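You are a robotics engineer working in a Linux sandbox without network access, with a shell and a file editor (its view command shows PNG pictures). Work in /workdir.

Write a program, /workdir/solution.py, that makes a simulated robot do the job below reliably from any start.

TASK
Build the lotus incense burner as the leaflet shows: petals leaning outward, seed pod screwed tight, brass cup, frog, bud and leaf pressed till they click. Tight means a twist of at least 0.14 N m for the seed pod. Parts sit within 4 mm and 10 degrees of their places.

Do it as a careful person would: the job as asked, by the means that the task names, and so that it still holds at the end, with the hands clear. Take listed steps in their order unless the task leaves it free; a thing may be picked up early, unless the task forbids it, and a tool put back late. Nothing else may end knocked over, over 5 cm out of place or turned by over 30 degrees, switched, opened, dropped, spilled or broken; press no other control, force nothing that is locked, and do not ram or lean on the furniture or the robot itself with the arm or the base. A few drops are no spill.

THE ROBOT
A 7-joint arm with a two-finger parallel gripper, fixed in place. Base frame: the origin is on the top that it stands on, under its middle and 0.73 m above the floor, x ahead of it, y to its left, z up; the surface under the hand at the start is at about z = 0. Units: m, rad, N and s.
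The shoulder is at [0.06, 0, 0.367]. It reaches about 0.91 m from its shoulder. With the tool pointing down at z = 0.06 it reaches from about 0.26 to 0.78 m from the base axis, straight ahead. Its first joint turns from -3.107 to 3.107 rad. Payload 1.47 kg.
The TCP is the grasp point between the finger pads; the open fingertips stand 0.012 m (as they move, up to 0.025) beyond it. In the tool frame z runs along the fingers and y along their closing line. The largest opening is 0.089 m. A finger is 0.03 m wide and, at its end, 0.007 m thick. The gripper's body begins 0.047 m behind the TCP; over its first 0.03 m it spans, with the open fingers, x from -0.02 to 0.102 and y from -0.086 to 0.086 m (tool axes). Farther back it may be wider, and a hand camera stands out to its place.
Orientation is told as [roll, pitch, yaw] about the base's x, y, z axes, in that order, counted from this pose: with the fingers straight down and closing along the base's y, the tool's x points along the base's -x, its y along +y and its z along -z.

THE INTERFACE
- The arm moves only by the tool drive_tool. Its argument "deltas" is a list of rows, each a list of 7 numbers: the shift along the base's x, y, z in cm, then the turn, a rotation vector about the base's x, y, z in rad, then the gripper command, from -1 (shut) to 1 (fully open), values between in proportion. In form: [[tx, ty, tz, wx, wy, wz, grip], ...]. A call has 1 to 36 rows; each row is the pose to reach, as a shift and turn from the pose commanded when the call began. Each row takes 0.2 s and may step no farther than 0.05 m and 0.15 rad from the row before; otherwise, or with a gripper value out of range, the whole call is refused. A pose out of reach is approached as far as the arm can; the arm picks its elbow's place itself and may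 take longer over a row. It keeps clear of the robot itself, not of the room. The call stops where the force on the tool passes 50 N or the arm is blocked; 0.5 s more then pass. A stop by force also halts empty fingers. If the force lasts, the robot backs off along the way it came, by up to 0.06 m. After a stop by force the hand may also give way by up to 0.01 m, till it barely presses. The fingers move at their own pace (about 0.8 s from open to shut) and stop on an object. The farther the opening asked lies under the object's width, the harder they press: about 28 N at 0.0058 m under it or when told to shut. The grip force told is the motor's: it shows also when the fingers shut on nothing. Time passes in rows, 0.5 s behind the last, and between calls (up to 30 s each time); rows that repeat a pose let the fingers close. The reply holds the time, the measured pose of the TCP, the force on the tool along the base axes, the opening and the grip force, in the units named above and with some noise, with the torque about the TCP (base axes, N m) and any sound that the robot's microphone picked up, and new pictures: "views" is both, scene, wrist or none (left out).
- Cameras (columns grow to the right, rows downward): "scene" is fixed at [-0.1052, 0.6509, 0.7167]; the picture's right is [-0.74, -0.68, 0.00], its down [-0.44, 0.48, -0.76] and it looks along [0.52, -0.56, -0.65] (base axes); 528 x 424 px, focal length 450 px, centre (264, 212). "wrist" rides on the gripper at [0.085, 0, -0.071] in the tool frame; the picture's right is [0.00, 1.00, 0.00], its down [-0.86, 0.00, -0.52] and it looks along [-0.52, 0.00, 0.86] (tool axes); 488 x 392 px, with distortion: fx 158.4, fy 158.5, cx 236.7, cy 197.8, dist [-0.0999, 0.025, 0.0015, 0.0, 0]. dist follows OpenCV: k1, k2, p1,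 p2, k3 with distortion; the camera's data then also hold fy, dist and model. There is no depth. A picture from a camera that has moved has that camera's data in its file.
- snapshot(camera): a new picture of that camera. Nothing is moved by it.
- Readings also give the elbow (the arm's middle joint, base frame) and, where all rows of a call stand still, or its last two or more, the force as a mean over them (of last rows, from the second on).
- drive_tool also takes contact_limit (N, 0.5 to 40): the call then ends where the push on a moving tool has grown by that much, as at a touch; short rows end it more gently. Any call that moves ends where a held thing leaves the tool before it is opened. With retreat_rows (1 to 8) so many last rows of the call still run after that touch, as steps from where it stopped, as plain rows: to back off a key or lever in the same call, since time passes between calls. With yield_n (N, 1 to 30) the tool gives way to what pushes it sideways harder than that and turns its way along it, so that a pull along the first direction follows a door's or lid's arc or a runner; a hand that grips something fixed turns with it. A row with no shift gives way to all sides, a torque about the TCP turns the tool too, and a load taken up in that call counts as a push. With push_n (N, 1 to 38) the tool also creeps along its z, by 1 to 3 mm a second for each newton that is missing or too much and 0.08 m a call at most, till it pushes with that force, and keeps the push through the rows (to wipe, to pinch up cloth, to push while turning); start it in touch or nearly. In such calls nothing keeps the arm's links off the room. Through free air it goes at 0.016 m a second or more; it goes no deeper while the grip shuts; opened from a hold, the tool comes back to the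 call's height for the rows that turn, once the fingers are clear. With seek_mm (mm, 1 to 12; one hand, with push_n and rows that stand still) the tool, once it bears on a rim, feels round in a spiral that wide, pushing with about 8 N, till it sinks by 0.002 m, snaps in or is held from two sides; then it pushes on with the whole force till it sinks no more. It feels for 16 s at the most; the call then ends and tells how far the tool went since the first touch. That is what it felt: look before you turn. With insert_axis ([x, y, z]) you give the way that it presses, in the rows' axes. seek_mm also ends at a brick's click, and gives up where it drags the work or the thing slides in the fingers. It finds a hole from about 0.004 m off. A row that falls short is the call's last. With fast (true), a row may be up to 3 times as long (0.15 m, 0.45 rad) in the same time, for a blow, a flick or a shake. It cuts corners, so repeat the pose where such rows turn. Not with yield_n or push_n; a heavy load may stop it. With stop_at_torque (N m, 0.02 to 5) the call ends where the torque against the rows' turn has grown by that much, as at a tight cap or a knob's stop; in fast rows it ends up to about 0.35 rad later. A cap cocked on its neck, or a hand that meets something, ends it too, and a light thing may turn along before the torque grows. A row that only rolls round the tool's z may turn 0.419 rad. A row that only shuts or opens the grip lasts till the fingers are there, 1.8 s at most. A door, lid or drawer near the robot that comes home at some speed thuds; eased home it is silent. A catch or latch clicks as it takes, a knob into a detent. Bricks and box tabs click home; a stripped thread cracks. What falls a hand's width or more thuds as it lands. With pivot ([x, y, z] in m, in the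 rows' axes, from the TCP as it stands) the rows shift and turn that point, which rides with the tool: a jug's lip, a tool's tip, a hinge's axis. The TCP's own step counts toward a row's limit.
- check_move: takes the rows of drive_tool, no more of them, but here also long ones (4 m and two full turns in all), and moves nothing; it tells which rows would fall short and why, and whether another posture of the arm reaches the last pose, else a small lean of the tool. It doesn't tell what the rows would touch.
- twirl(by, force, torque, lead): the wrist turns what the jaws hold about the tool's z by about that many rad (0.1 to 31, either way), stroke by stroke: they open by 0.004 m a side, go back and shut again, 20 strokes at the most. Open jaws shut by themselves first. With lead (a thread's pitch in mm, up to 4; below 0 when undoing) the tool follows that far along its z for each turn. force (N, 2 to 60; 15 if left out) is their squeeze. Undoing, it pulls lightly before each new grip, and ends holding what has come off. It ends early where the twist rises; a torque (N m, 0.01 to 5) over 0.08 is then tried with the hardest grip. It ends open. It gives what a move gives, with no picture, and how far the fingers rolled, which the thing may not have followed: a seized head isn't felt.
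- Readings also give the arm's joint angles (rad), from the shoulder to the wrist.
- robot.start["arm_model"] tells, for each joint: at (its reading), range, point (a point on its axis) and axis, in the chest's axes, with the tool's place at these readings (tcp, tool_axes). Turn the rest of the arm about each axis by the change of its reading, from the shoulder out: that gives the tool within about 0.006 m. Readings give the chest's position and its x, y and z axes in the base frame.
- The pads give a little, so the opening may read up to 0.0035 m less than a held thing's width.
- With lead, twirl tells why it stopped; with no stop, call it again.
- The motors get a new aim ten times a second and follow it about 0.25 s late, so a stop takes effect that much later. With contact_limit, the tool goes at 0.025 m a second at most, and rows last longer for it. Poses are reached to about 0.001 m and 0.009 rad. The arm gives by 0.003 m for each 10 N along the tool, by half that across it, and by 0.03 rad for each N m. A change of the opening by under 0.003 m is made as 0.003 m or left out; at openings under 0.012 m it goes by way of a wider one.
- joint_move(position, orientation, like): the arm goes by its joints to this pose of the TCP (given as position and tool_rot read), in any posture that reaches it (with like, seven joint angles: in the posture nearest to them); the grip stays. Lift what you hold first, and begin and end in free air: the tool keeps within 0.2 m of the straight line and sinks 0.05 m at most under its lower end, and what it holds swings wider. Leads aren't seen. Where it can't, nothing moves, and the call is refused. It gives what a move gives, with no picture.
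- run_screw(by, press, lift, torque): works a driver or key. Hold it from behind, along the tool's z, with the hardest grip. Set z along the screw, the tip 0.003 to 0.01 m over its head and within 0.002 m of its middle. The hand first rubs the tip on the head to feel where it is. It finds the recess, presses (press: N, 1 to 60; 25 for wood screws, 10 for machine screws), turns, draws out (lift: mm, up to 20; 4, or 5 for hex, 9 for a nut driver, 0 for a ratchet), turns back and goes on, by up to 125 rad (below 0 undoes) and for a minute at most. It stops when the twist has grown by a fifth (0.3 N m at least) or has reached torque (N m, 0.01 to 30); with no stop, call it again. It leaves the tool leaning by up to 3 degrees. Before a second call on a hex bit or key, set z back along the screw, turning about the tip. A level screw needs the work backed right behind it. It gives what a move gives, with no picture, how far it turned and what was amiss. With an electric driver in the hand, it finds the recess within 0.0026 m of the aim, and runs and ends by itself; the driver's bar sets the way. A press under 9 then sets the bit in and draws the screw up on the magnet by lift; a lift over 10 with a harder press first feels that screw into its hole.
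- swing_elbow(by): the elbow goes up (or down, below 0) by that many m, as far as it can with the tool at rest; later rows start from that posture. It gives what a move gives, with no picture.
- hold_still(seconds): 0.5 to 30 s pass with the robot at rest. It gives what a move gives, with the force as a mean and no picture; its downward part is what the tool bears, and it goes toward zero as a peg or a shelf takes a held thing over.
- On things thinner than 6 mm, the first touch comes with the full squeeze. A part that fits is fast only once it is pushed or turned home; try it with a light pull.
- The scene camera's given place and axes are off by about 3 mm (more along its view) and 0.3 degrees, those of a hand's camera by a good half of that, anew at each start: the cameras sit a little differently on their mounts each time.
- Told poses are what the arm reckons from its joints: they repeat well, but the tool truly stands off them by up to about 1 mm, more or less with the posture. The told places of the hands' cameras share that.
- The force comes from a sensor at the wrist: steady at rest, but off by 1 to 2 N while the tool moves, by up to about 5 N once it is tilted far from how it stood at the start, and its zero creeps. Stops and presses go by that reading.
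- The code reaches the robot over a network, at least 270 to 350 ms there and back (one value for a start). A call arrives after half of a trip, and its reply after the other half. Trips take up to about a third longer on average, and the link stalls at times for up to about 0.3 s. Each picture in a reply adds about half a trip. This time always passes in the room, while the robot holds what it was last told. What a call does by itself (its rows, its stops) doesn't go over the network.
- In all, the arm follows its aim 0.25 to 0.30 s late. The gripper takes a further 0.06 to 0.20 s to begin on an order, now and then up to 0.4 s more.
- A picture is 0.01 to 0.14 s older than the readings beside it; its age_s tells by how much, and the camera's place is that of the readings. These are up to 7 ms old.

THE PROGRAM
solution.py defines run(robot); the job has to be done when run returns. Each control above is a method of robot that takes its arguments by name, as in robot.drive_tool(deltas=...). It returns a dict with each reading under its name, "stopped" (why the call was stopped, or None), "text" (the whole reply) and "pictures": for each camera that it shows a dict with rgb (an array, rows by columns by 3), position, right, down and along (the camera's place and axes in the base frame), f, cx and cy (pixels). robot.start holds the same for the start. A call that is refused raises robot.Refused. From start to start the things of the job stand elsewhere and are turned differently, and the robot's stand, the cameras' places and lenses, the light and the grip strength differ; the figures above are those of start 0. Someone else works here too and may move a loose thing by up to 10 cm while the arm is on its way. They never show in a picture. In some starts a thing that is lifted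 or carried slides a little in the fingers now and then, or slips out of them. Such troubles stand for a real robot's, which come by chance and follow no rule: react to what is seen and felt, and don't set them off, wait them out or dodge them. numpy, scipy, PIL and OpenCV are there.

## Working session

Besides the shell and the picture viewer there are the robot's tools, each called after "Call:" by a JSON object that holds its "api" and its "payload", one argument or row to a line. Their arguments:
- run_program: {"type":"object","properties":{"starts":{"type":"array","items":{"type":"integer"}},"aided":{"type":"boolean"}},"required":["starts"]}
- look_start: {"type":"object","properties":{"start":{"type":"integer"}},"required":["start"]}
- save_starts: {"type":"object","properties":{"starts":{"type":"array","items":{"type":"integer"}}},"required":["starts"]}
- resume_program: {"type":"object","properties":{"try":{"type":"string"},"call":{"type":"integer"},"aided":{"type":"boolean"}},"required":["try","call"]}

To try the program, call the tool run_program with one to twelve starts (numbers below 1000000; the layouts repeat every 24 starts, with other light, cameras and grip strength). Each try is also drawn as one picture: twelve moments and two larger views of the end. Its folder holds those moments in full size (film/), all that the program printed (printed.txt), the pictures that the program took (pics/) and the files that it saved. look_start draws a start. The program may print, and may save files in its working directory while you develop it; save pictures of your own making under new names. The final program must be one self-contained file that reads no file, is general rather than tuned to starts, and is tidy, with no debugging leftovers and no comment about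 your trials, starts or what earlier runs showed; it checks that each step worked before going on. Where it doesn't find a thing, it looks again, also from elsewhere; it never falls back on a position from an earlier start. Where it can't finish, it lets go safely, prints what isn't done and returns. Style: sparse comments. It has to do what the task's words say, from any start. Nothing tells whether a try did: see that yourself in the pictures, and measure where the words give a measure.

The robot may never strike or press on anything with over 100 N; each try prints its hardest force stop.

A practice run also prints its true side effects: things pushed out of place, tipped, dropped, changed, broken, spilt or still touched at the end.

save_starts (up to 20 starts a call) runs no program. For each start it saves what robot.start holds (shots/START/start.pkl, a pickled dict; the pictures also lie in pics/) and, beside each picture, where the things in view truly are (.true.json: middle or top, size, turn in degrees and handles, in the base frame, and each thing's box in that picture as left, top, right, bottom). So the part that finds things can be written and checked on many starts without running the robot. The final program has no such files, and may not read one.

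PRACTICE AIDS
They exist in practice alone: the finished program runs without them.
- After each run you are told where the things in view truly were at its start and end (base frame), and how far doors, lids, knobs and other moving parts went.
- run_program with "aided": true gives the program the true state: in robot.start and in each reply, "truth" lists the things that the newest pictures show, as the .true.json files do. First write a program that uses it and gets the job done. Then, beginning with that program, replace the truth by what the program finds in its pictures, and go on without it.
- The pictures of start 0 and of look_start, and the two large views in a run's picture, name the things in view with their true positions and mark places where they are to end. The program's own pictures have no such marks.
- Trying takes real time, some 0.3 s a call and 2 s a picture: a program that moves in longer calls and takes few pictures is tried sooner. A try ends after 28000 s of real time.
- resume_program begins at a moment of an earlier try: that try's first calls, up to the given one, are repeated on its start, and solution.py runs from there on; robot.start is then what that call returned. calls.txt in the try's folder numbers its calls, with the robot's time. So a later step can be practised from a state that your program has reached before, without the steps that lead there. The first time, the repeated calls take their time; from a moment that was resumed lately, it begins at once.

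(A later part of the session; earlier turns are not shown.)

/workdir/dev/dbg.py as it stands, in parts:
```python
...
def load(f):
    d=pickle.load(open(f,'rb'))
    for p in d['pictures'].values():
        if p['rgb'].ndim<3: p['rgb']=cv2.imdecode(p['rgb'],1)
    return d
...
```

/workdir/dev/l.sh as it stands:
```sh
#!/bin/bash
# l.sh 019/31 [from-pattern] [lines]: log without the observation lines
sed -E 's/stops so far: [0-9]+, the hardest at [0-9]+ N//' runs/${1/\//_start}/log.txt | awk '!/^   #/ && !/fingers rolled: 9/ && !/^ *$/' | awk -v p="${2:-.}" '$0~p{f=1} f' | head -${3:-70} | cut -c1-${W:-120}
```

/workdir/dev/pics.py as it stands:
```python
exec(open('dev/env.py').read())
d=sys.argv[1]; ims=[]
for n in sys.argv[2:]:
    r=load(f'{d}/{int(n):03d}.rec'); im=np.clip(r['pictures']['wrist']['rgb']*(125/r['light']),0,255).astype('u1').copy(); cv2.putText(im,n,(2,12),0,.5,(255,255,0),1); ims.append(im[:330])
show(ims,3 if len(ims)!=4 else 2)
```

```bash
cd /workdir; dev/l.sh 036/92 . 60; echo ......; dev/l.sh 036/105 . 22; echo ...; dev/l.sh 036/105 'frog' 24
```

```text
  grow None 150
  grow 4 500
survey 74.0 2 se86/1 bu79/2 le71/89 fr73/0 pi83/70 pi75/38 pi82/69 pi64/2 pi59/40 wh89/45 wh89/51 wh87/51 wh88/51 wh90/5
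#15 c47 t100 seed pod 235,-268,20 t1 y172 m0.86 v2
  plan 0.2 dish 351,-97,41 t0 y-45 lean 8 8 pad 0,-0,13  out 1s
  held #18 w37.3 s0.78 0.4,0.4,13.8 2,-1,-1
  seated #26 s0.62 m0.71/0.72 -0.4,-0.2,5.7 r -0.6,0.5,-0.4
#27 c75 t155 seed pod 351,-97,46 t1 y-45 m0.71 v2
  down #28 lean 0 part -0.9,0.5,5.8 r 0.6,1.2,-0.4
     fingers rolled: 0.559 stopped: the twist at the wrist rose to the torque asked for
  tight True [-0.01, 0.05, 0.23] [-3.9  0.5 10.1] 6
TICK seed pod #31 c98 t288
#34 c105 t300 brass cup 353,-464,19 t180 y51 m0.76 v2
  plan 12.0 spot 469,87,31 t90 y120 lean 67 22 pad -0,-0,22  out 14s
  refused 305,-496,248 > 317,-509,84 q -160,160,68,54,18,186,-222
  refused 317,-508,172 > 317,-509,84 q -160,160,68,54,18,186,-222
  refused 321,-506,132 > 317,-509,84 q -160,160,68,54,18,186,-222
  refused 322,-504,111 > 317,-509,84 q -160,160,68,54,18,186,-222
     out of reach, approached as far as the arm can: row 2 (row 2: the arm is stretched; short by 0.007 m and 0.0 rad)
! #33 c115 advance the grip is out of reach
     out of reach, approached as far as the arm can: row 2 (row 2: the arm is stretched; short by 0.007 m and 0.0 rad)
#36 c126 t353 brass cup 352,-465,19 t178 y52 m0.39 v2
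  plan 13.4 spot 469,87,31 t90 y120 lean 66 22 pad -8,-0,23  out 14s
  confirm #36 -0.3,0.4,-1.0
  confirm #37 0.2,0.5,-1.1
  held #39 w17.6 s0.55 -7.7,1.3,23.7 2,17,5
#45 c158 t431 brass cup 471,85,28 t91 y-145 m0.79 v2
  plan 4.1 dish 350,-95,76 t0 y-50 lean 76 15 pad -8,0,23  out 0s
  held #48 w18.0 s0.72 -7.5,1.1,22.4 3,2,-1
  seated #55 s0.79 m0.79/0.78 0.1,-0.3,-0.9 r 0.6,-0.3,-0.3
#56 c190 t494 brass cup 349,-95,75 t1 y-50 m0.79 v2
  down #57 lean 0 part -0.5,-0.3,-0.3 r -0.1,0.8,-0.4
    press 3 349.5,-95.0,94.6 F -0,-0,0
    press 14 349.7,-95.1,94.6 F 0,-0,0
    press 26 349.5,-95.2,94.6 F -1,-0,2
    press 40 350.1,-95.4,94.5 F 0,-1,2
! #57 c202 advance the brass cup does not click
  seated #59 s0.77 m0.77/0.77 0.0,-0.1,-0.9 r 0.0,0.6,0.2
#60 c207 t531 brass cup 350,-95,75 t1 y-50 m0.77 v2
  down #61 lean 0 part -0.6,0.1,-0.8 r 0.9,1.0,0.1
    press 3 349.7,-95.1,94.3 F -0,-0,0
    press 14 350.0,-95.3,94.3 F -0,0,1
    press 26 350.0,-95.4,94.3 F -0,-0,0
    press 40 350.1,-95.6,94.4 F 0,-0,0
! #61 c219 advance the brass cup does not click
  seated #63 s0.84 m0.70/0.71 -0.2,-0.1,-1.6 r 0.4,0.1,0.1
#64 c224 t568 brass cup 349,-95,74 t0 y-50 m0.70 v2
  down #65 lean 0 part -0.2,0.3,-1.3 r 1.5,0.1,0.0
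    press 3 349.9,-95.3,94.1 F 0,-1,0
    press 14 349.8,-95.4,94.1 F -0,-0,1
    press 26 350.0,-95.5,94.1 F -0,-1,1
    press 40 350.3,-95.6,94.1 F -0,-0,2
! #65 c237 advance the brass cup does not click
  grow 3 150
  seated #67 s0.76 m0.61/0.60 -0.1,-0.0,-1.6 r -0.3,0.0,-0.1
#68 c248 t616 brass cup 349,-95,74 t0 y-50 m0.61 v2
  plan 1.7 dish 349,-95,76 t0 y-50 lean 0 0 pad -0,0,23  out 1s
  held #71 w17.6 s0.70 0.2,-0.2,22.4 -0,-1,0
  seated #79 s0.84 m0.81/0.81 0.3,-0.1,-0.5 r -0.7,1.1,0.3
#80 c276 t671 brass cup 349,-95,75 t1 y-50 m0.81 v2
......
survey 59.6 2 se86/0 bu82/3 le82/0 fr85/1 pi89/66 pi86/69 pi90/69 pi88/68 pi89/69 wh93/1 wh93/52 wh84/23 wh91/51 wh64/52
#16 c36 t84 seed pod 318,-167,21 t2 y73 m0.90 v2
  plan -0.5 dish 269,40,41 t0 y-4 lean 9 8 pad -0,-0,13  out 1s
! #19 c46 advance the seed pod slipped out
  found #22 380,-137,42 t179 y-29 m0.81
#25 c61 t130 seed pod 380,-137,42 t180 y-31 m0.81 v2
  plan 31.3 spot 189,-279,63 t180 y180 lean 8 8 pad -0,-0,20  in 12s
  held #28 w22.1 s0.91 0.0,-0.1,20.9 1,-0,2
#34 c86 t189 seed pod 190,-280,63 t180 y-82 m0.77 v2
  plan 7.3 spot 172,-294,31 t73 y40 lean 45 62 pad 8,-0,20  in 12s
  held #37 w36.7 s0.91 9.0,-0.1,21.3 -4,1,-4
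#43 c115 t256 seed pod 175,-295,32 t72 y-161 m0.83 v2
  plan 1.6 dish 269,40,41 t0 y-4 lean 65 8 pad -8,0,16  out 0s
  confirm #43 -0.2,0.3,-1.0
  held #46 w36.7 s0.88 -8.1,0.8,17.0 1,-1,1
  seated #54 s0.75 m0.78/0.75 -0.0,0.1,5.0 r -0.1,-0.1,-0.4
#55 c149 t320 seed pod 268,41,46 t0 y-4 m0.78 v2
  down #56 lean 0 part 0.2,0.8,5.1 r 0.4,-1.1,0.0
     fingers rolled: 1.326 stopped: the twist at the wrist rose to the torque asked for
  tight True [0.02, 0.0, 0.26] [-2.2 -1.9  7. ] 16
TICK seed pod #59 c189 t473
#62 c194 t482 brass cup 445,-363,-0 t2 y116 m0.82 v2
...
#474 c1203 t2507 frog 333,240,21 t1 y178 m0.85 v2
  plan 1.5 dish 181,54,12 t0 y172 lean 1 0 pad 4,-0,21  in 1s
  held #477 w34.0 s0.33 3.9,-0.3,21.0 -0,-1,-1
  refused 448,196,263 > 385,85,227 q 99,-28,-38,270,218,-39,-148
! #478 c1223 advance the place is out of reach
  replan 6.3 spot 203,352,22 t0 y40 lean None 2 pad 4,0,21  in 5s
  refused 340,106,198 > 378,258,220 q 111,-15,-22,272,145,-7,-241
#485 c1244 t2591 frog 203,351,21 t2 y40 m0.85 v2
  plan 3.8 dish 181,54,12 t0 y172 lean 2 0 pad 4,0,21  in 1s
  held #488 w34.0 s0.25 4.2,0.0,20.4 1,-1,-0
  refused 403,279,269 > 377,120,230 q 106,-27,-34,269,218,-39,-233
! #489 c1264 advance the place is out of reach
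  replan 8.4 spot 203,351,22 t0 y0 lean None 2 pad 5,-0,20  in 5s
  refused 333,98,195 > 377,242,216 q 112,-16,-23,274,147,-10,-208
  refused 377,242,216 > 298,352,189 q 117,-3,-15,266,78,18,-206
#496 c1286 t2675 frog 202,352,22 t1 y1 m0.88 v2
  plan 5.6 dish 181,54,12 t0 y172 lean 1 0 pad 4,-0,21  in 1s
  held #499 w34.0 s0.29 3.9,0.5,20.1 0,-3,-2
  refused 402,284,268 > 377,123,230 q 107,-27,-35,269,218,-39,-217
! #500 c1305 advance the place is out of reach
  replan 8.7 spot 443,-293,1 t0 y-80 lean None 3 pad 5,-0,20  in 14s
  grow 3 150
#507 c1327 t2766 frog 443,-294,2 t0 y-86 m0.87 v2
  plan 6.3 dish 181,54,12 t0 y172 lean 0 0 pad 4,0,21  in 1s
```

```bash
cd /workdir; dev/l.sh 036/90 'white petal' 400 | grep -v '^  confirm' | awk '/no plan/{c++} c<14' | head -90; echo .......;  dev/l.sh 036/93 'white petal' 400 | awk '/no plan/{c++} c<5' | head -90
```

```text
#173 c474 t1053 white petal 303,482,21 t1 y-0 m0.86 v2
  plan -0.2 dish 276,150,27 t0 y-142 lean 13 12 pad -0,-0,16  in 0s
  held #176 w45.1 s0.86 -0.3,0.7,16.2 0,2,0
  refused 419,453,386 > 254,133,228 q 174,-59,-78,272,243,-78,-230
  refused 419,453,386 > 416,285,339 q 149,-32,-53,248,190,-32,-230
  seated #182 s0.97 m0.67/0.86 0.9,0.4,2.6 r -0.4,0.9,-0.0
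TICK white petal #182 c501 t1108
#185 c507 t1118 white petal 457,432,10 t50 y63 m0.93 v2
  plan 2.6 rack 303,482,20 t0 y180 lean 2 48 pad 0,0,16  out 2s
  held #188 w44.9 s0.83 -0.6,0.3,16.8 0,0,-0
  seated #196 s0.94 m0.58/0.58 0.9,0.6,1.6 r 0.5,2.0,0.2
#197 c536 t1175 white petal 302,481,22 t2 y-180 m0.58 v2
  plan 0.3 dish 357,180,27 t0 y2 lean 2 0 pad 4,0,13  in 0s
  held #200 w45.1 s0.82 3.8,-0.4,13.5 0,1,0
  seated #205 s0.98 m0.77/0.58 0.4,0.3,1.9 r 0.6,-0.1,-0.1
TICK white petal #205 c562 t1229
#208 c568 t1240 white petal 127,510,10 t51 y128 m0.90 v2
  plan 2.8 rack 303,482,20 t0 y-180 lean 3 48 pad 0,0,18  out 2s
  held #211 w44.9 s0.78 -0.2,0.5,17.7 -1,1,0
  seated #218 s0.92 m0.57/0.55 0.9,-0.0,1.4 r 0.6,2.1,-0.0
#219 c595 t1293 white petal 302,482,22 t2 y180 m0.57 v2
  plan 0.5 dish 274,205,27 t0 y146 lean 20 18 pad 0,-0,16  out 0s
  held #222 w44.9 s0.56 0.1,0.7,16.2 -0,-0,0
  seated #228 s0.76 m0.52/0.57 -0.3,0.5,0.8 r -0.3,2.2,0.3
TICK white petal #228 c618 t1341
#231 c622 t1348 white petal 117,313,10 t51 y-86 m0.92 v2
  plan 4.4 rack 228,519,20 t0 y180 lean 15 66 pad 0,0,20  out 2s
  held #234 w45.5 s0.72 -0.2,0.1,20.3 -0,-1,0
  seated #241 s0.92 m0.48/0.49 0.5,-0.0,1.6 r 0.9,1.9,0.1
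#242 c652 t1406 white petal 227,519,22 t2 y-180 m0.48 v2
  plan 0.5 dish 325,223,27 t0 y74 lean 14 12 pad 0,0,16  out 0s
  held #245 w45.1 s0.84 0.1,1.1,15.9 0,0,-0
  seated #251 s0.73 m0.65/0.48 0.2,0.0,0.1 r -0.3,1.5,-0.1
TICK white petal #251 c675 t1452
#254 c680 t1461 white petal 275,573,10 t51 y161 m0.91 v2
! no plan 0s
! drag -54,0,0
    press 3 244.8,578.5,11.6 F 0,-0,-0
#258 c718 t1522 white petal 252,570,10 t51 y149 m0.88 v2
! no plan 0s
! drag -24,3,0
    press 3 227.2,584.5,11.6 F 0,-1,-0
#262 c742 t1564 white petal 238,570,10 t51 y147 m0.81 v2
! no plan 0s
! drag -17,-5,0
    press 3 213.3,584.7,11.7 F 0,-1,-0
#266 c770 t1612 white petal 234,570,10 t51 y149 m0.84 v2
! no plan 0s
! drag -18,-2,0
    press 3 208.9,584.7,11.8 F 0,-1,-0
#270 c796 t1656 white petal 234,571,10 t51 y149 m0.88 v2
! no plan 0s
! drag 18,0,0
    press 3 208.7,584.9,11.8 F -0,-1,-0
#274 c818 t1695 white petal 252,570,11 t51 y149 m0.87 v2
! no plan 0s
! drag -24,3,0
    press 3 221.8,583.3,11.4 F -0,-1,-0
#278 c841 t1734 white petal 240,571,10 t50 y149 m0.89 v2
! no plan 0s
! drag 18,0,0
    press 3 210.3,583.6,11.6 F -0,-1,-0
#282 c864 t1775 white petal 259,571,10 t50 y152 m0.89 v2
! no plan 0s
! drag -24,3,0
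    press 3 228.7,582.1,11.8 F -0,-1,-0
! #285 forgot white petal 235,574,11 t51 y152
! #285 c889 advance the white petal is not where it was
#288 c896 t1832 white petal 250,572,10 t52 y142 m0.91 v2
! no plan 0s
! drag -18,2,0
    press 3 220.0,585.1,11.1 F 0,-1,-1
#292 c919 t1871 white petal 243,574,10 t52 y142 m0.67 v2
! no plan 0s
! drag -18,-2,0
    press 3 217.4,588.4,11.4 F 0,-1,-0
#296 c942 t1911 white petal 242,574,10 t51 y149 m0.84 v2
! no plan 0s
! drag -18,-2,0
    press 3 216.4,588.1,11.7 F 0,-1,-0
! #299 forgot white petal 225,571,10 t51 y146
! #299 c966 advance the white petal is not where it was
#302 c974 t1970 white petal 241,574,10 t51 y148 m0.90 v2
! no plan 0s
! drag 24,-3,0
    press 3 211.6,585.4,11.4 F 0,-1,-1
#306 c996 t2009 white petal 266,571,10 t51 y149 m0.89 v2
! no plan 0s
! drag -30,4,0
    press 3 236.4,582.5,11.5 F 0,-1,-1
.......
#159 c466 t1060 white petal 151,330,10 t50 y87 m0.91 v2
  plan 2.2 rack 303,432,20 t0 y-180 lean 8 42 pad -0,0,18  out 2s
  held #162 w44.9 s0.80 -0.3,0.3,18.1 -0,1,-0
  seated #169 s0.93 m0.55/0.53 0.7,0.0,1.5 r 0.3,2.3,0.1
#170 c493 t1117 white petal 302,432,22 t2 y-180 m0.55 v2
  plan -0.2 dish 262,106,27 t0 y-148 lean 8 6 pad -0,0,13  in 0s
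  held #173 w45.1 s0.86 -0.2,0.5,14.2 0,-0,-0
  refused 415,383,374 > 244,95,225 q 169,-63,-84,273,247,-87,-233
  refused 415,383,374 > 419,213,318 q 152,-42,-61,260,179,-48,-141
  seated #179 s0.93 m0.67/0.55 0.8,0.5,2.6 r -0.4,0.8,0.1
TICK white petal #179 c521 t1178
#182 c528 t1190 white petal 67,380,10 t51 y-166 m0.91 v2
  plan 3.4 rack 303,432,20 t0 y-180 lean 3 48 pad 0,-0,16  out 2s
  held #185 w44.9 s0.74 -0.1,0.3,16.9 0,1,0
  seated #192 s0.77 m0.53/0.54 0.5,0.1,0.2 r -0.7,2.1,0.5
#193 c554 t1246 white petal 303,432,20 t2 y-180 m0.53 v2
  plan 0.2 dish 265,161,27 t0 y140 lean 20 18 pad -0,0,16  out 0s
  held #196 w45.1 s0.78 0.1,0.6,15.5 1,1,0
  seated #203 s0.74 m0.67/0.53 0.1,0.2,-0.4 r -0.2,-0.9,0.1
TICK white petal #203 c576 t1294
#206 c580 t1302 white petal 237,530,14 t27 y-69 m0.87 v2
  plan 1.0 dish 347,128,27 t0 y-4 lean 37 12 pad -4,-0,20  in 0s
  held #209 w45.6 s0.82 -4.5,1.0,20.0 3,3,-1
  seated #215 s0.99 m0.82/0.87 0.5,0.1,2.2 r 0.8,0.4,-0.1
TICK white petal #215 c604 t1354
#218 c610 t1365 white petal 424,570,10 t51 y-177 m0.72 v2
  plan 5.1 rack 228,469,20 t0 y0 lean 27 24 pad -11,0,16  in 2s
! #218 c618 advance the hand met something
#221 c625 t1398 white petal 424,570,10 t51 y-177 m0.86 v2
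#223 c631 t1410 white petal 520,-39,46 t37 y59 m0.45 v2
! no plan 0s
! drag None
! #222 c631 advance no grip on the white petal
#225 c639 t1431 white petal 424,570,11 t52 y-178 m0.78 v2
  plan 7.3 rack 303,432,20 t0 y-180 lean 28 24 pad -11,-0,20  in 8s
! #225 c645 advance the hand met something
#228 c652 t1464 white petal 424,569,11 t51 y-178 m0.72 v2
#230 c660 t1481 white petal 515,-40,33 t31 y33 m0.43 v2
! no plan 0s
! drag None
! #229 c660 advance no grip on the white petal
#232 c667 t1498 white petal 424,570,11 t51 y-178 m0.76 v2
  plan 10.1 rack 303,432,20 t0 y-180 lean 27 24 pad -10,-0,20  in 9s
#234 c674 t1520 white petal 525,-36,58 t50 y37 m0.46 v2
! no plan 0s
! drag None
! #233 c674 advance no grip on the white petal
#236 c682 t1542 white petal 424,570,10 t51 y-177 m0.81 v2
  plan 9.9 rack 303,432,20 t0 y-180 lean 27 24 pad -10,-0,20  in 8s
#238 c690 t1565 white petal 525,-38,44 t47 y39 m0.45 v2
! no plan 0s
! drag None
! #237 c690 advance no grip on the white petal
#240 c701 t1589 white petal 424,570,11 t51 y-177 m0.83 v2
  plan 8.8 rack 303,432,20 t0 y-180 lean 27 24 pad -11,-0,16  in 8s
! #240 c707 advance the hand met something
#243 c714 t1623 white petal 424,570,11 t51 y-177 m0.87 v2
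#245 c722 t1639 white petal 511,-8,30 t38 y-35 m0.45 v2
```

```bash
cd /workdir; export OMP_NUM_THREADS=1; sed -n '/^#34/,/^#60/p' runs/036_start92/log.txt | cut -c1-110; grep -i -c click runs/036_start92/log.txt; grep -i "sound\|click" runs/036_start88/log.txt; grep -n "clicks" src/50_hand.py; python dev/pics.py runs/036_start92 32 33 39 43 44 55 56 57; ls runs/036_start92 | grep -v 'rec$\|state$'
```

```text
#34 c105 t300 brass cup 353,-464,19 t180 y51 m0.76 v2
  plan 12.0 spot 469,87,31 t90 y120 lean 67 22 pad -0,-0,22  out 14s
  refused 305,-496,248 > 317,-509,84 q -160,160,68,54,18,186,-222
  refused 317,-508,172 > 317,-509,84 q -160,160,68,54,18,186,-222
  refused 321,-506,132 > 317,-509,84 q -160,160,68,54,18,186,-222
  refused 322,-504,111 > 317,-509,84 q -160,160,68,54,18,186,-222
     out of reach, approached as far as the arm can: row 2 (row 2: the arm is stretched; short by 0.007 m and 
! #33 c115 advance the grip is out of reach
     out of reach, approached as far as the arm can: row 2 (row 2: the arm is stretched; short by 0.007 m and 
#36 c126 t353 brass cup 352,-465,19 t178 y52 m0.39 v2
  plan 13.4 spot 469,87,31 t90 y120 lean 66 22 pad -8,-0,23  out 14s
  confirm #36 -0.3,0.4,-1.0
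  confirm #37 0.2,0.5,-1.1
  held #39 w17.6 s0.55 -7.7,1.3,23.7 2,17,5
   #40 h0.4 -79.1,2.2 r -5.0,20.5 s62 f92/338 F 0,-0,-0 
   #41 h-0.2 -22.6,-0.5 r -3.2,3.6 s66 f92/338 F -0,-0,0 
#45 c158 t431 brass cup 471,85,28 t91 y-145 m0.79 v2
  plan 4.1 dish 350,-95,76 t0 y-50 lean 76 15 pad -8,0,23  out 0s
  held #48 w18.0 s0.72 -7.5,1.1,22.4 3,2,-1
   #49 h79.4 0.8,0.4 r 1.2,4.5 s69 f91/207 F 0,-0,-0 
   #50 h27.9 0.2,-0.5 r 0.8,-0.1 s56 f90/234 F 0,-0,0 
   #51 h10.4 0.3,0.0 r -0.3,-0.1 s60 f88/243 F -0,-0,-0 
   #52 h-0.2 -0.2,-0.2 r -0.8,0.1 s77 f85/250 F -0,-1,0 L3
  seated #55 s0.79 m0.79/0.78 0.1,-0.3,-0.9 r 0.6,-0.3,-0.3
#56 c190 t494 brass cup 349,-95,75 t1 y-50 m0.79 v2
  down #57 lean 0 part -0.5,-0.3,-0.3 r -0.1,0.8,-0.4
    press 3 349.5,-95.0,94.6 F -0,-0,0
    press 14 349.7,-95.1,94.6 F 0,-0,0
    press 26 349.5,-95.2,94.6 F -1,-0,2
    press 40 350.1,-95.4,94.5 F 0,-1,2
! #57 c202 advance the brass cup does not click
  seated #59 s0.77 m0.77/0.77 0.0,-0.1,-0.9 r 0.0,0.6,0.2
#60 c207 t531 brass cup 350,-95,75 t1 y-50 m0.77 v2
19
144:        self.opening, self.load, self.clicks = WIDEST, np.zeros((0, 3)), 0
155:        self.clicks += any('snap' in line or 'click' in line for line in heard)
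calls.txt
film
film.png
log.txt
obs.pkl
pics
printed.txt
solution.py
```

View /workdir/view/a.png

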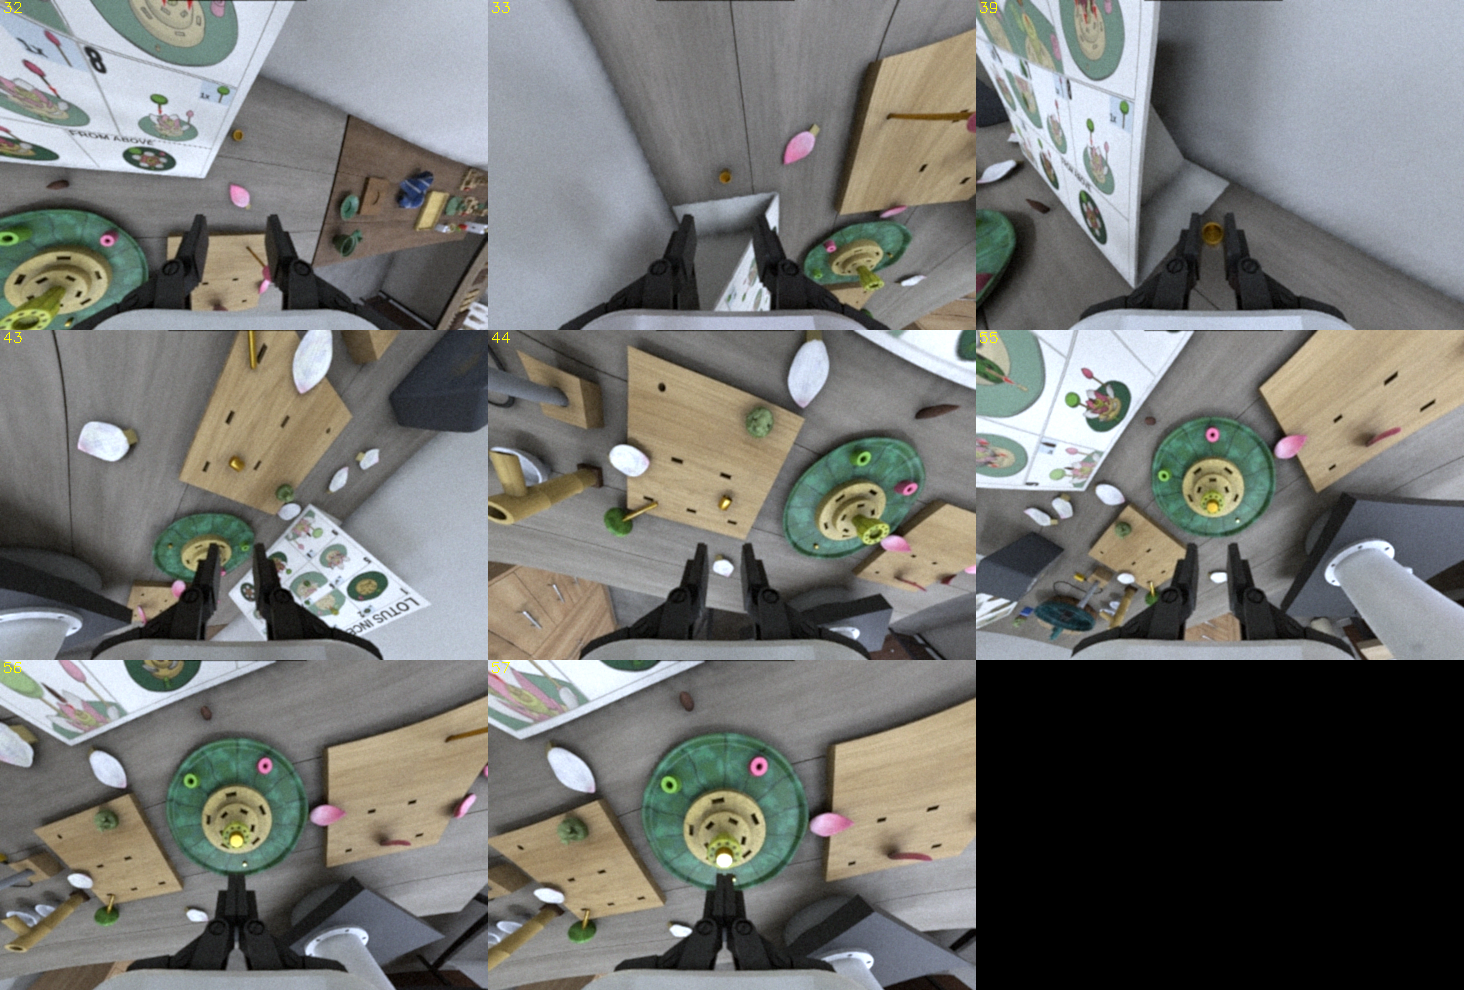

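```bash
cd /workdir; export OMP_NUM_THREADS=1; cat src/20_shapes.py src/25_parts.py; python - <<'E'
import json,glob
for s in range(24):
    o=set()
    for f in glob.glob(f'shots/{s}/pics/*.true.json'):
        t=json.load(open(f)); t=t if isinstance(t,list) else t.get('things',t)
        for x in t:
            if any(k in x['name'] for k in('cup','cone','pod','frog')): o.add((x['name'][-4:],x.get('tilt')))
    print(s,sorted(o),end='; ')
E
```

```text
# ---------------------------------------------------------------- shapes (sizes given in mm)

def lathe(profile, sides=32, step=2.0, at=(0, 0)):
    """Mesh of rings from (radius, height) pairs that run from the bottom upward."""
    profile = np.array(profile, float)
    rings = np.vstack([profile[:1]] + [np.linspace(a, b, int(np.ceil(norm(b - a) / step)) + 1)[1:]
                                       for a, b in zip(profile, profile[1:])])
    radius = np.maximum(rings[:, :1], 0.01) * (1 + (np.pi / sides) ** 2 / 3)
    return (polar(np.arange(sides) * 2 * np.pi / sides, radius, rings[:, 1:]) + (*at, 0)) * MM


def slab(thick, wide, low, high, counts=(3, 7, 7), bevel=0.4):
    x, y = thick / 2, wide / 2
    half = np.vstack([np.linspace((x, bevel - y), (x, y - bevel), counts[1] + 1),
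                      np.linspace((x - bevel, y), (bevel - x, y), counts[0] + 1)])
    ring = np.vstack([half, -half])
    inset = ring * (1 - bevel / x, 1 - bevel / y)
    rings = [ring * 0.01, inset] + [ring] * (counts[2] + 1) + [inset, ring * 0.01]
    heights = np.r_[low, low, np.linspace(low + bevel, high - bevel, counts[2] + 1), high, high]
    return np.array([np.c_[r, np.full(len(r), z)] for r, z in zip(rings, heights)]) * MM


def egg(centre, radii, pitch=0.0):
    angles = np.linspace(0, np.pi, 11)
    ball = lathe(np.c_[np.sin(angles), -np.cos(angles)], 16)
    return put(shift(np.multiply(centre, MM)) @ pitched(pitch * DEG), ball * radii)


def blade(lean, length, bow, half_width, hollow, thick):
    """A petal's blade, from tables along its length; it leans toward +x."""
    s = np.r_[0, np.linspace(0, 1, 29), 1]
    stations = (0, 0.07, 0.2, 0.4, 0.6, 0.8, 0.93, 1)
    bow, half_width, hollow, thick = (CubicSpline(stations, row)(s)[:, None]
                                      for row in (bow, half_width, hollow, thick))
    around, ends = (np.arange(28) + 0.5) * np.pi / 14, np.r_[0.02, np.ones(29), 0.02][:, None]
    across, side = np.sin(around) * ends, np.sign(np.cos(around)) * np.abs(np.cos(around)) ** 0.6 * ends
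    along = length[0] + (length[1] - length[0]) * s[:, None] + 0 * across
    mesh = np.stack([bow - hollow * across ** 2 + thick / 2 * side, half_width * across, along], -1)
    return put(pitched(lean * DEG), mesh * MM)


def spots(faces, count):
    """An even choice of faces (middle, normal, area, paint), each standing for the area around it."""
    keys = np.hstack([faces[:, :3] / np.sqrt(faces[:, 6].sum()), 0.12 * faces[:, 3:6]])
    far, owner, chosen = np.full(len(faces), np.inf), np.zeros(len(faces), int), []
    for k in range(count):
        chosen.append(far.argmax())
        new = norm(keys - keys[chosen[-1]], axis=1)
        owner[new < far], far = k, np.minimum(far, new)
    area = np.bincount(owner, faces[:, 6], count)
    mean = np.stack([np.bincount(owner, faces[:, 6] * column, count) for column in faces[:, :6].T], 1)
    return np.c_[mean / (area[:, None] + 1e-12), area / 2, faces[chosen, 7]]


class Shape:
    """Ring meshes, each with its paint; marks are the rims of holes in upward faces, with normals into the hole."""

    def __init__(self, *pieces, marks=None, lowest=-1.0, tint=None):
        self.lowest, self.paints = lowest, [paint for _, paint in pieces]
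        self.meshes = [mesh for mesh, _ in pieces]
        edges, faces = [], []
        for mesh, paint in pieces:
            beside = np.roll(mesh, -1, 1)
            area = np.cross(beside[:-1] - mesh[1:], beside[1:] - mesh[:-1])
            normal = unit(area * 1e6)
            for a, b, left, right in ((mesh[1:-1], beside[1:-1], normal[:-1], normal[1:]),
                                      (mesh[:-1], mesh[1:], np.roll(normal, 1, 1), normal)):
                edges.append(np.stack([(a + b) / 2, b - a, left, right], -2).reshape(-1, 4, 3))
            middle = (mesh[:-1] + mesh[1:] + beside[:-1] + beside[1:]) / 4
            faces.append(np.dstack([middle, normal, norm(area, axis=-1), np.full(area.shape[:2], paint)]))
        self.middle, self.span, self.left, self.right = np.vstack(edges).transpose(1, 0, 2)
        self.spots = np.vstack([spots(f.reshape(-1, 8), 70 if i == 0 else 30) for i, f in enumerate(faces)])
        self.spots[70:, 6] *= 2
        if tint:
            paint, low, high = tint
            self.spots[:70, 7][(self.spots[:70, 2] > low * MM) & (self.spots[:70, 2] < high * MM)] = paint
            self.paints.append(paint)
        self.points = thinned(np.vstack([mesh.reshape(-1, 3) for mesh in self.meshes]), 1.5 * MM)
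        self.centre = (self.points.min(0) + self.points.max(0)) / 2
        self.hull = self.points[ConvexHull(self.points).vertices]
        self.size = norm(self.points - self.centre, axis=1).max()
        self.marks = np.zeros((0, 2, 3)) if marks is None else np.array(marks)

    def draw(self, view, T, mask, corner=0, zoom=1):
        for mesh in self.meshes:
            rings = np.round((view.pixels(put(T, mesh)) - corner) * zoom * 16).astype('i4')
            for i in range(len(rings) - 1):
                cv2.fillConvexPoly(mask, cv2.convexHull(rings[i:i + 2].reshape(-1, 2)), 1, shift=4)
        return mask

    def outline(self, view, T):
        """Points on the visible edges, their outward directions in the picture and their weights."""
        eye = put(inv(T), view.T[:3, 3])
        rays = unit(self.middle - eye)
        left, right = (self.left * rays).sum(1), (self.right * rays).sum(1)
        i = np.flatnonzero((left * right < 0) & (self.middle[:, 2] > self.lowest))
        outward = unit(np.abs(right[i, None]) * self.left[i] + np.abs(left[i, None]) * self.right[i])
        along = unit(np.cross(rays[i], outward))
        length = np.abs((self.span[i] * along).sum(1))
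        marks = self.marks[unit(eye - self.marks[:, 0])[:, 2] > 0.45]
        points, outward = np.vstack([self.middle[i], marks[:, 0]]), np.vstack([outward, marks[:, 1]])
        along, length = np.vstack([along, np.cross(UP, marks[:, 1])]), np.r_[length, np.full(len(marks), 3 * MM)]
        at, ahead, out = (view.pixels(put(T, points + 1e-4 * d)) for d in (0, along, outward))
        weight = length * norm(ahead - at, axis=1) * 1e4
        normal = unit((ahead - at)[:, ::-1] * (1, -1))
        normal *= np.sign((normal * (out - at)).sum(1))[:, None]
        keep = (weight > 0.1) & view.inside(at, 5)
        if keep.any():
            corner = at[keep].min(0) - 4
            size = ((at[keep].max(0) + 4 - corner) * 3).astype(int)
            mask = self.draw(view, T, np.zeros(size[::-1], 'u1'), corner, 3)
            beyond = np.clip(np.round((at + normal - corner) * 3).astype(int), 0, size - 1)
            keep[:len(i)] &= mask[beyond[:len(i), 1], beyond[:len(i), 0]] == 0
        return points[keep], normal[keep], np.minimum(weight[keep], 2.5) / 2


# ---------------------------------------------------------------- the parts

TOP, WOOD, GLAZE, KHAKI, WHITE, PINK, PALE, BRASS, LIME, MOSS, GREEN, BROWN, TEAK = range(13)
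# Hue and its tolerance in degrees, range of saturation, range of brightness; all against the table top.
PAINTS = {TOP: (0, 90, 0, 0.05, -0.5, 0.25), WOOD: (-63, 5, 0.17, 0.33, -0.5, 0.5),
          GLAZE: (-157, 9, 0.2, 0.6, -0.7, 0.5), KHAKI: (-80, 3, 0.17, 0.45, -0.7, 0.6),
          WHITE: (90, 90, 0, 0.12, 0.36, 2), PINK: (23, 14, 0.2, 0.9, -0.8, 2), PALE: (40, 55, 0.08, 0.7, -0.5, 2),
          BRASS: (-72, 8, 0.42, 2, -1.7, 1), LIME: (-95, 4, 0.35, 2, -0.9, 0.8),
          MOSS: (-113, 6, 0.22, 0.5, -0.9, 0.5), GREEN: (-122, 6, 0.45, 1.2, -0.9, 0.6),
          BROWN: (-23, 10, 0.11, 0.36, -2, -0.4), TEAK: (-48, 14, 0.08, 0.45, -1.2, 0.3)}
RACK_TOP = 20 * MM
TAB = 13 * MM
PINK_SEATS = yawed((180 + 72 * np.arange(5)) * DEG) @ shift(25.5 * MM, 0, 41 * MM)
WHITE_SEATS = yawed(72 * np.arange(5) * DEG) @ shift(46 * MM, 0, 27 * MM)
GREEN_SOCKET, PINK_SOCKET, PEG = (76.05, 55.25), (76.05, -55.25), (-88, 0)


def ring_marks(at, radius, z, count):
    outward = polar(np.arange(count) * 2 * np.pi / count)
    return list(np.stack([(outward * radius + (*at, z)) * MM, -outward], 1))


def slot_marks(seats, width):
    edge = [((s * 3, u * width, 0), (-s, 0, 0)) for s in (1, -1) for u in np.linspace(-0.33, 0.33, 5)]
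    edge += [((u, s * width / 2, 0), (0, -s, 0)) for s in (1, -1) for u in (-0.8, 0.8)]
    return [(put(T, np.multiply(at, MM)), T[:3, :3] @ out) for T in seats for at, out in edge]


def socket(at):
    return lathe([(11.5, 13), (9.8, 24.5), (9.3, 25), (0, 25)], 24, at=at)


HUB = Shape((lathe([(57.1, 14), (57.1, 25.5), (56.6, 26.5), (55.6, 27), (35, 27), (35, 39.5), (34.5, 40.5),
                    (33.5, 41), (3.8, 41), (3.8, 55), (0, 55)], 96), KHAKI),
            (socket(GREEN_SOCKET), GREEN), (socket(PINK_SOCKET), PINK),
            (lathe([(2.9, 10), (2.9, 20), (0, 20)], 12, at=PEG), BRASS),
            marks=slot_marks(PINK_SEATS, 12) + slot_marks(WHITE_SEATS, 16)
            + ring_marks(GREEN_SOCKET, 3.8, 25, 8) + ring_marks(PINK_SOCKET, 3.8, 25, 8), lowest=16.5 * MM)
DISH = Shape((lathe([(116, 0), (120, 14), (114, 15), (100, 11), (58, 10)], 120, 4), GLAZE),
             *zip(HUB.meshes, HUB.paints))
PINK_SLOTS = pose(at=np.array([(-75, -68, 20), (-75, 0, 20), (-75, 68, 20), (-5, -34, 20), (-5, 34, 20)]) * MM)
WHITE_SLOTS = pose(at=np.array([(-75, -74, 20), (-75, 0, 20), (-75, 74, 20), (0, -37, 20), (0, 37, 20)]) * MM)
PINK_HOLE, WHITE_HOLE = (75, -50), (80, 70)
PINK_RACK, WHITE_RACK = (Shape((slab(210, 220, 0, 20, (70, 70, 4)), WOOD), lowest=15 * MM,
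                               marks=slot_marks(slots, width) + ring_marks(hole, 3.8, 20, 8))
                         for slots, width, hole in ((PINK_SLOTS, 12, PINK_HOLE), (WHITE_SLOTS, 16, WHITE_HOLE)))
PLATE = Shape((slab(280, 350, 0, 100) + (0, 0.04, 0), TOP))
LEAFLET = Shape((put(pitched(28.5 * DEG), slab(3, 420, 0, 301, (1, 50, 40))), WHITE))


class Kind:
    """A sort of part. Its z points up in the finished burner.

    holds are (x, z, width across y) of the places to grip it: the first to fit it, the second only to turn it over.
    lies are the tilts at which it rests; stem is how deep it stands in a rack.
    """

    def __init__(self, name, shape, holds, lies, stem=0.0, spins=True, round=True):
        self.name, self.shape, self.spins, self.round = name, shape, spins, round and spins
        self.holds = [(np.array([x, 0, z]) * MM, width * MM) for x, z, width in holds]
        self.hold, self.stem, self.lies = self.holds[0][0], stem * MM, np.multiply(lies, DEG)
        self.heart = shape.meshes[0].reshape(-1, 3).mean(0)

    def resting(self, tilt, height=0.0):
        """Its pose at that tilt on a flat top, with the heart over the origin."""
        T = pitched(tilt) @ shift(-self.heart)
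        return shift(0, 0, height - put(T, self.shape.hull)[:, 2].min()) @ T

    def rests(self, height):
        """Its poses at rest at that height, the commonest first; a stem or tab may stand in a hole."""
        standing = [self.resting(0, height - self.stem)] if self.stem and height else []
        return standing + [self.resting(tilt, height) for tilt in self.lies]


PINK_PETAL = Kind('pink petal', Shape(
    (blade(22.5, (-1.6, 53.1), (-0.3, 0.9, 2.5, 3.7, 3.4, 1.5, -0.4, -1.7), (5.7, 9.7, 14.6, 17.4, 15, 9.3, 4.4, 1.2),
           (0.4, 1.4, 3.5, 4.9, 3.4, 1.1, 0.2, 0), (4.9, 4.8, 4.7, 4.5, 4.2, 3.9, 3.6, 1.7)), PINK),
    (slab(5.7, 11.75, -13, 0.4), KHAKI), tint=(PALE, -5, 22)),
    [(6.8, 19, 34), (0, -8.5, 11.7)], (69, -113), 12.4, spins=False)
WHITE_PETAL = Kind('white petal', Shape(
    (blade(39, (-2.1, 58.4), (0.1, 1.5, 3.8, 6.1, 6.5, 4.7, 2.3, 0.5), (7.2, 12.3, 18.2, 22.8, 21.8, 14.2, 6.7, 1.5),
           (0.5, 1.9, 4.8, 7.9, 6.2, 1.7, 0.2, 0), (4.9, 4.9, 4.8, 4.7, 4.5, 4.3, 4.2, 2.1)), WHITE),
    (slab(5.8, 15.7, -13, 0.5), KHAKI), tint=(PALE, 40, 50)),
    [(15.5, 21.3, 45.5), (0, -8.5, 15.7)], (51.5, -128), 12.4, spins=False)
POD = Kind('seed pod', Shape(
    (lathe([(0, 0), (10.4, 0), (11.6, 13), (18.6, 27.3), (18.6, 41.1), (18.1, 41.8), (9.2, 41.8), (9.2, 28), (0, 28)],
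           40), LIME), marks=ring_marks((0, 0), 9.2, 41.8, 16)), [(0, 35, 37), (0, 7, 22.5)], (0, 73, 180))
CUP = Kind('brass cup', Shape(
    (lathe([(0, 0), (7.6, 0), (8, 0.6), (8.4, 16.5), (9.1, 17.5), (9.1, 18.6), (8.8, 19), (7, 19), (7, 11.5),
            (0, 11.5)], step=1.5), BRASS),
    marks=ring_marks((0, 0), 7, 19, 14)), [(0, 15, 18), (0, 4, 17.5)], (0, 90, 180))
CONE = Kind('incense cone', Shape(
    (lathe([(0, 0), (6.2, 0), (5.9, 18.6), (3.3, 26.9), (1, 33.5), (0, 34)], 24, 1.5), BROWN)), [(0, 16, 12)], (0, 90))
FROG = Kind('frog', Shape(
    (lathe([(0, 0), (15.8, 0), (16.9, 1.8), (16.9, 10.8), (15.4, 12.4), (0, 12.7)], 40), MOSS),
    (egg((-1.7, 0, 24.1), (13, 7, 5.2), -18), MOSS), (egg((6.1, 0, 29.7), (7.8, 3.4, 3), -9), MOSS),
    *[(egg((x, side * y, z), radii, pitch), MOSS) for side in (1, -1) for x, y, z, radii, pitch in
      ((7.4, 3.7, 32.3, 0.9, 0), (-6.9, 9.9, 20.8, (6.7, 0.8, 0.8), -55), (6.1, 7.3, 19.7, (1.7, 1.9, 7), -13))]),
    [(0, 8.3, 33.8)], (0, 100, -100), round=False)
BUD = Kind('bud', Shape(
    (lathe([(0, 87.5), (7.7, 88.2), (11.9, 92.8), (13.1, 99.5), (12, 105.9), (8.8, 114.1), (1.4, 123), (0, 123.2)]),
     PINK), (lathe([(0, 0), (2.3, 0), (3, 87.5)], 16, 2.5), BRASS)), [(0, 99, 26), (0, 55, 5.6)], (84,), 17)
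LEAF = Kind('leaf', Shape(
    (lathe([(0, 74.6), (3.7, 74.6), (22.4, 79.6), (26.9, 83), (27.2, 88), (26.5, 91), (0, 90)], 48), GREEN),
    (lathe([(0, 0), (2.7, 0), (3.1, 9), (3.7, 74.6)], 16, 2.5), BRASS)),
    [(0, 86, 54), (0, 45, 6.8)], (74, 180), 17)


RACK_PLACES = {PINK_RACK: (PINK_PETAL, PINK_SLOTS, PINK_HOLE), WHITE_RACK: (WHITE_PETAL, WHITE_SLOTS, WHITE_HOLE)}

0 [(' pod', 0), ('cone', 0), ('frog', 0)]; 1 [(' cup', 0), (' pod', 0), ('cone', 0), ('frog', 0)]; 2 [(' cup', 0), (' pod', 0), ('cone', 0), ('frog', 0)]; 3 [(' cup', 0), (' pod', 0), ('cone', 0), ('frog', 0)]; 4 [(' cup', 0), (' pod', 0), ('cone', 0)]; 5 [(' cup', 0), (' pod', 0), ('cone', 0), ('frog', 0)]; 6 [(' pod', 0), ('frog', 0)]; 7 [(' cup', 0), (' pod', 0), ('cone', 0)]; 8 [(' cup', 0), (' pod', 0), ('cone', 0)]; 9 [(' cup', 0), (' pod', 0), ('cone', 0), ('frog', 0)]; 10 [(' cup', 0), (' pod', 0), ('cone', 0)]; 11 [(' cup', 0), (' pod', 0), ('cone', 0)]; 12 [(' cup', 0), (' pod', 0), ('cone', 0), ('frog', 0)]; 13 [(' cup', 0), (' pod', 0), ('cone', 0)]; 14 [(' cup', 0), (' pod', 0), ('cone', 0), ('frog', 0)]; 15 [(' pod', 0), ('cone', 0), ('frog', 0)]; 16 [(' cup', 0), (' pod', 0), ('cone', 0)]; 17 [(' cup', 0), (' pod', 0), ('cone', 0)]; 18 [(' cup', 0), (' pod', 0), ('cone', 0)]; 19 [(' cup', 0), (' pod', 0), ('cone', 0), ('frog', 0)]; 20 [(' cup', 0), (' pod', 0), ('cone', 0)]; 21 [(' cup', 0), (' pod', 0), ('cone', 0)]; 22 [(' cup', 0), (' pod', 0), ('cone', 0)]; 23 [(' cup', 0), (' pod', 0), ('cone', 0)]; 
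```

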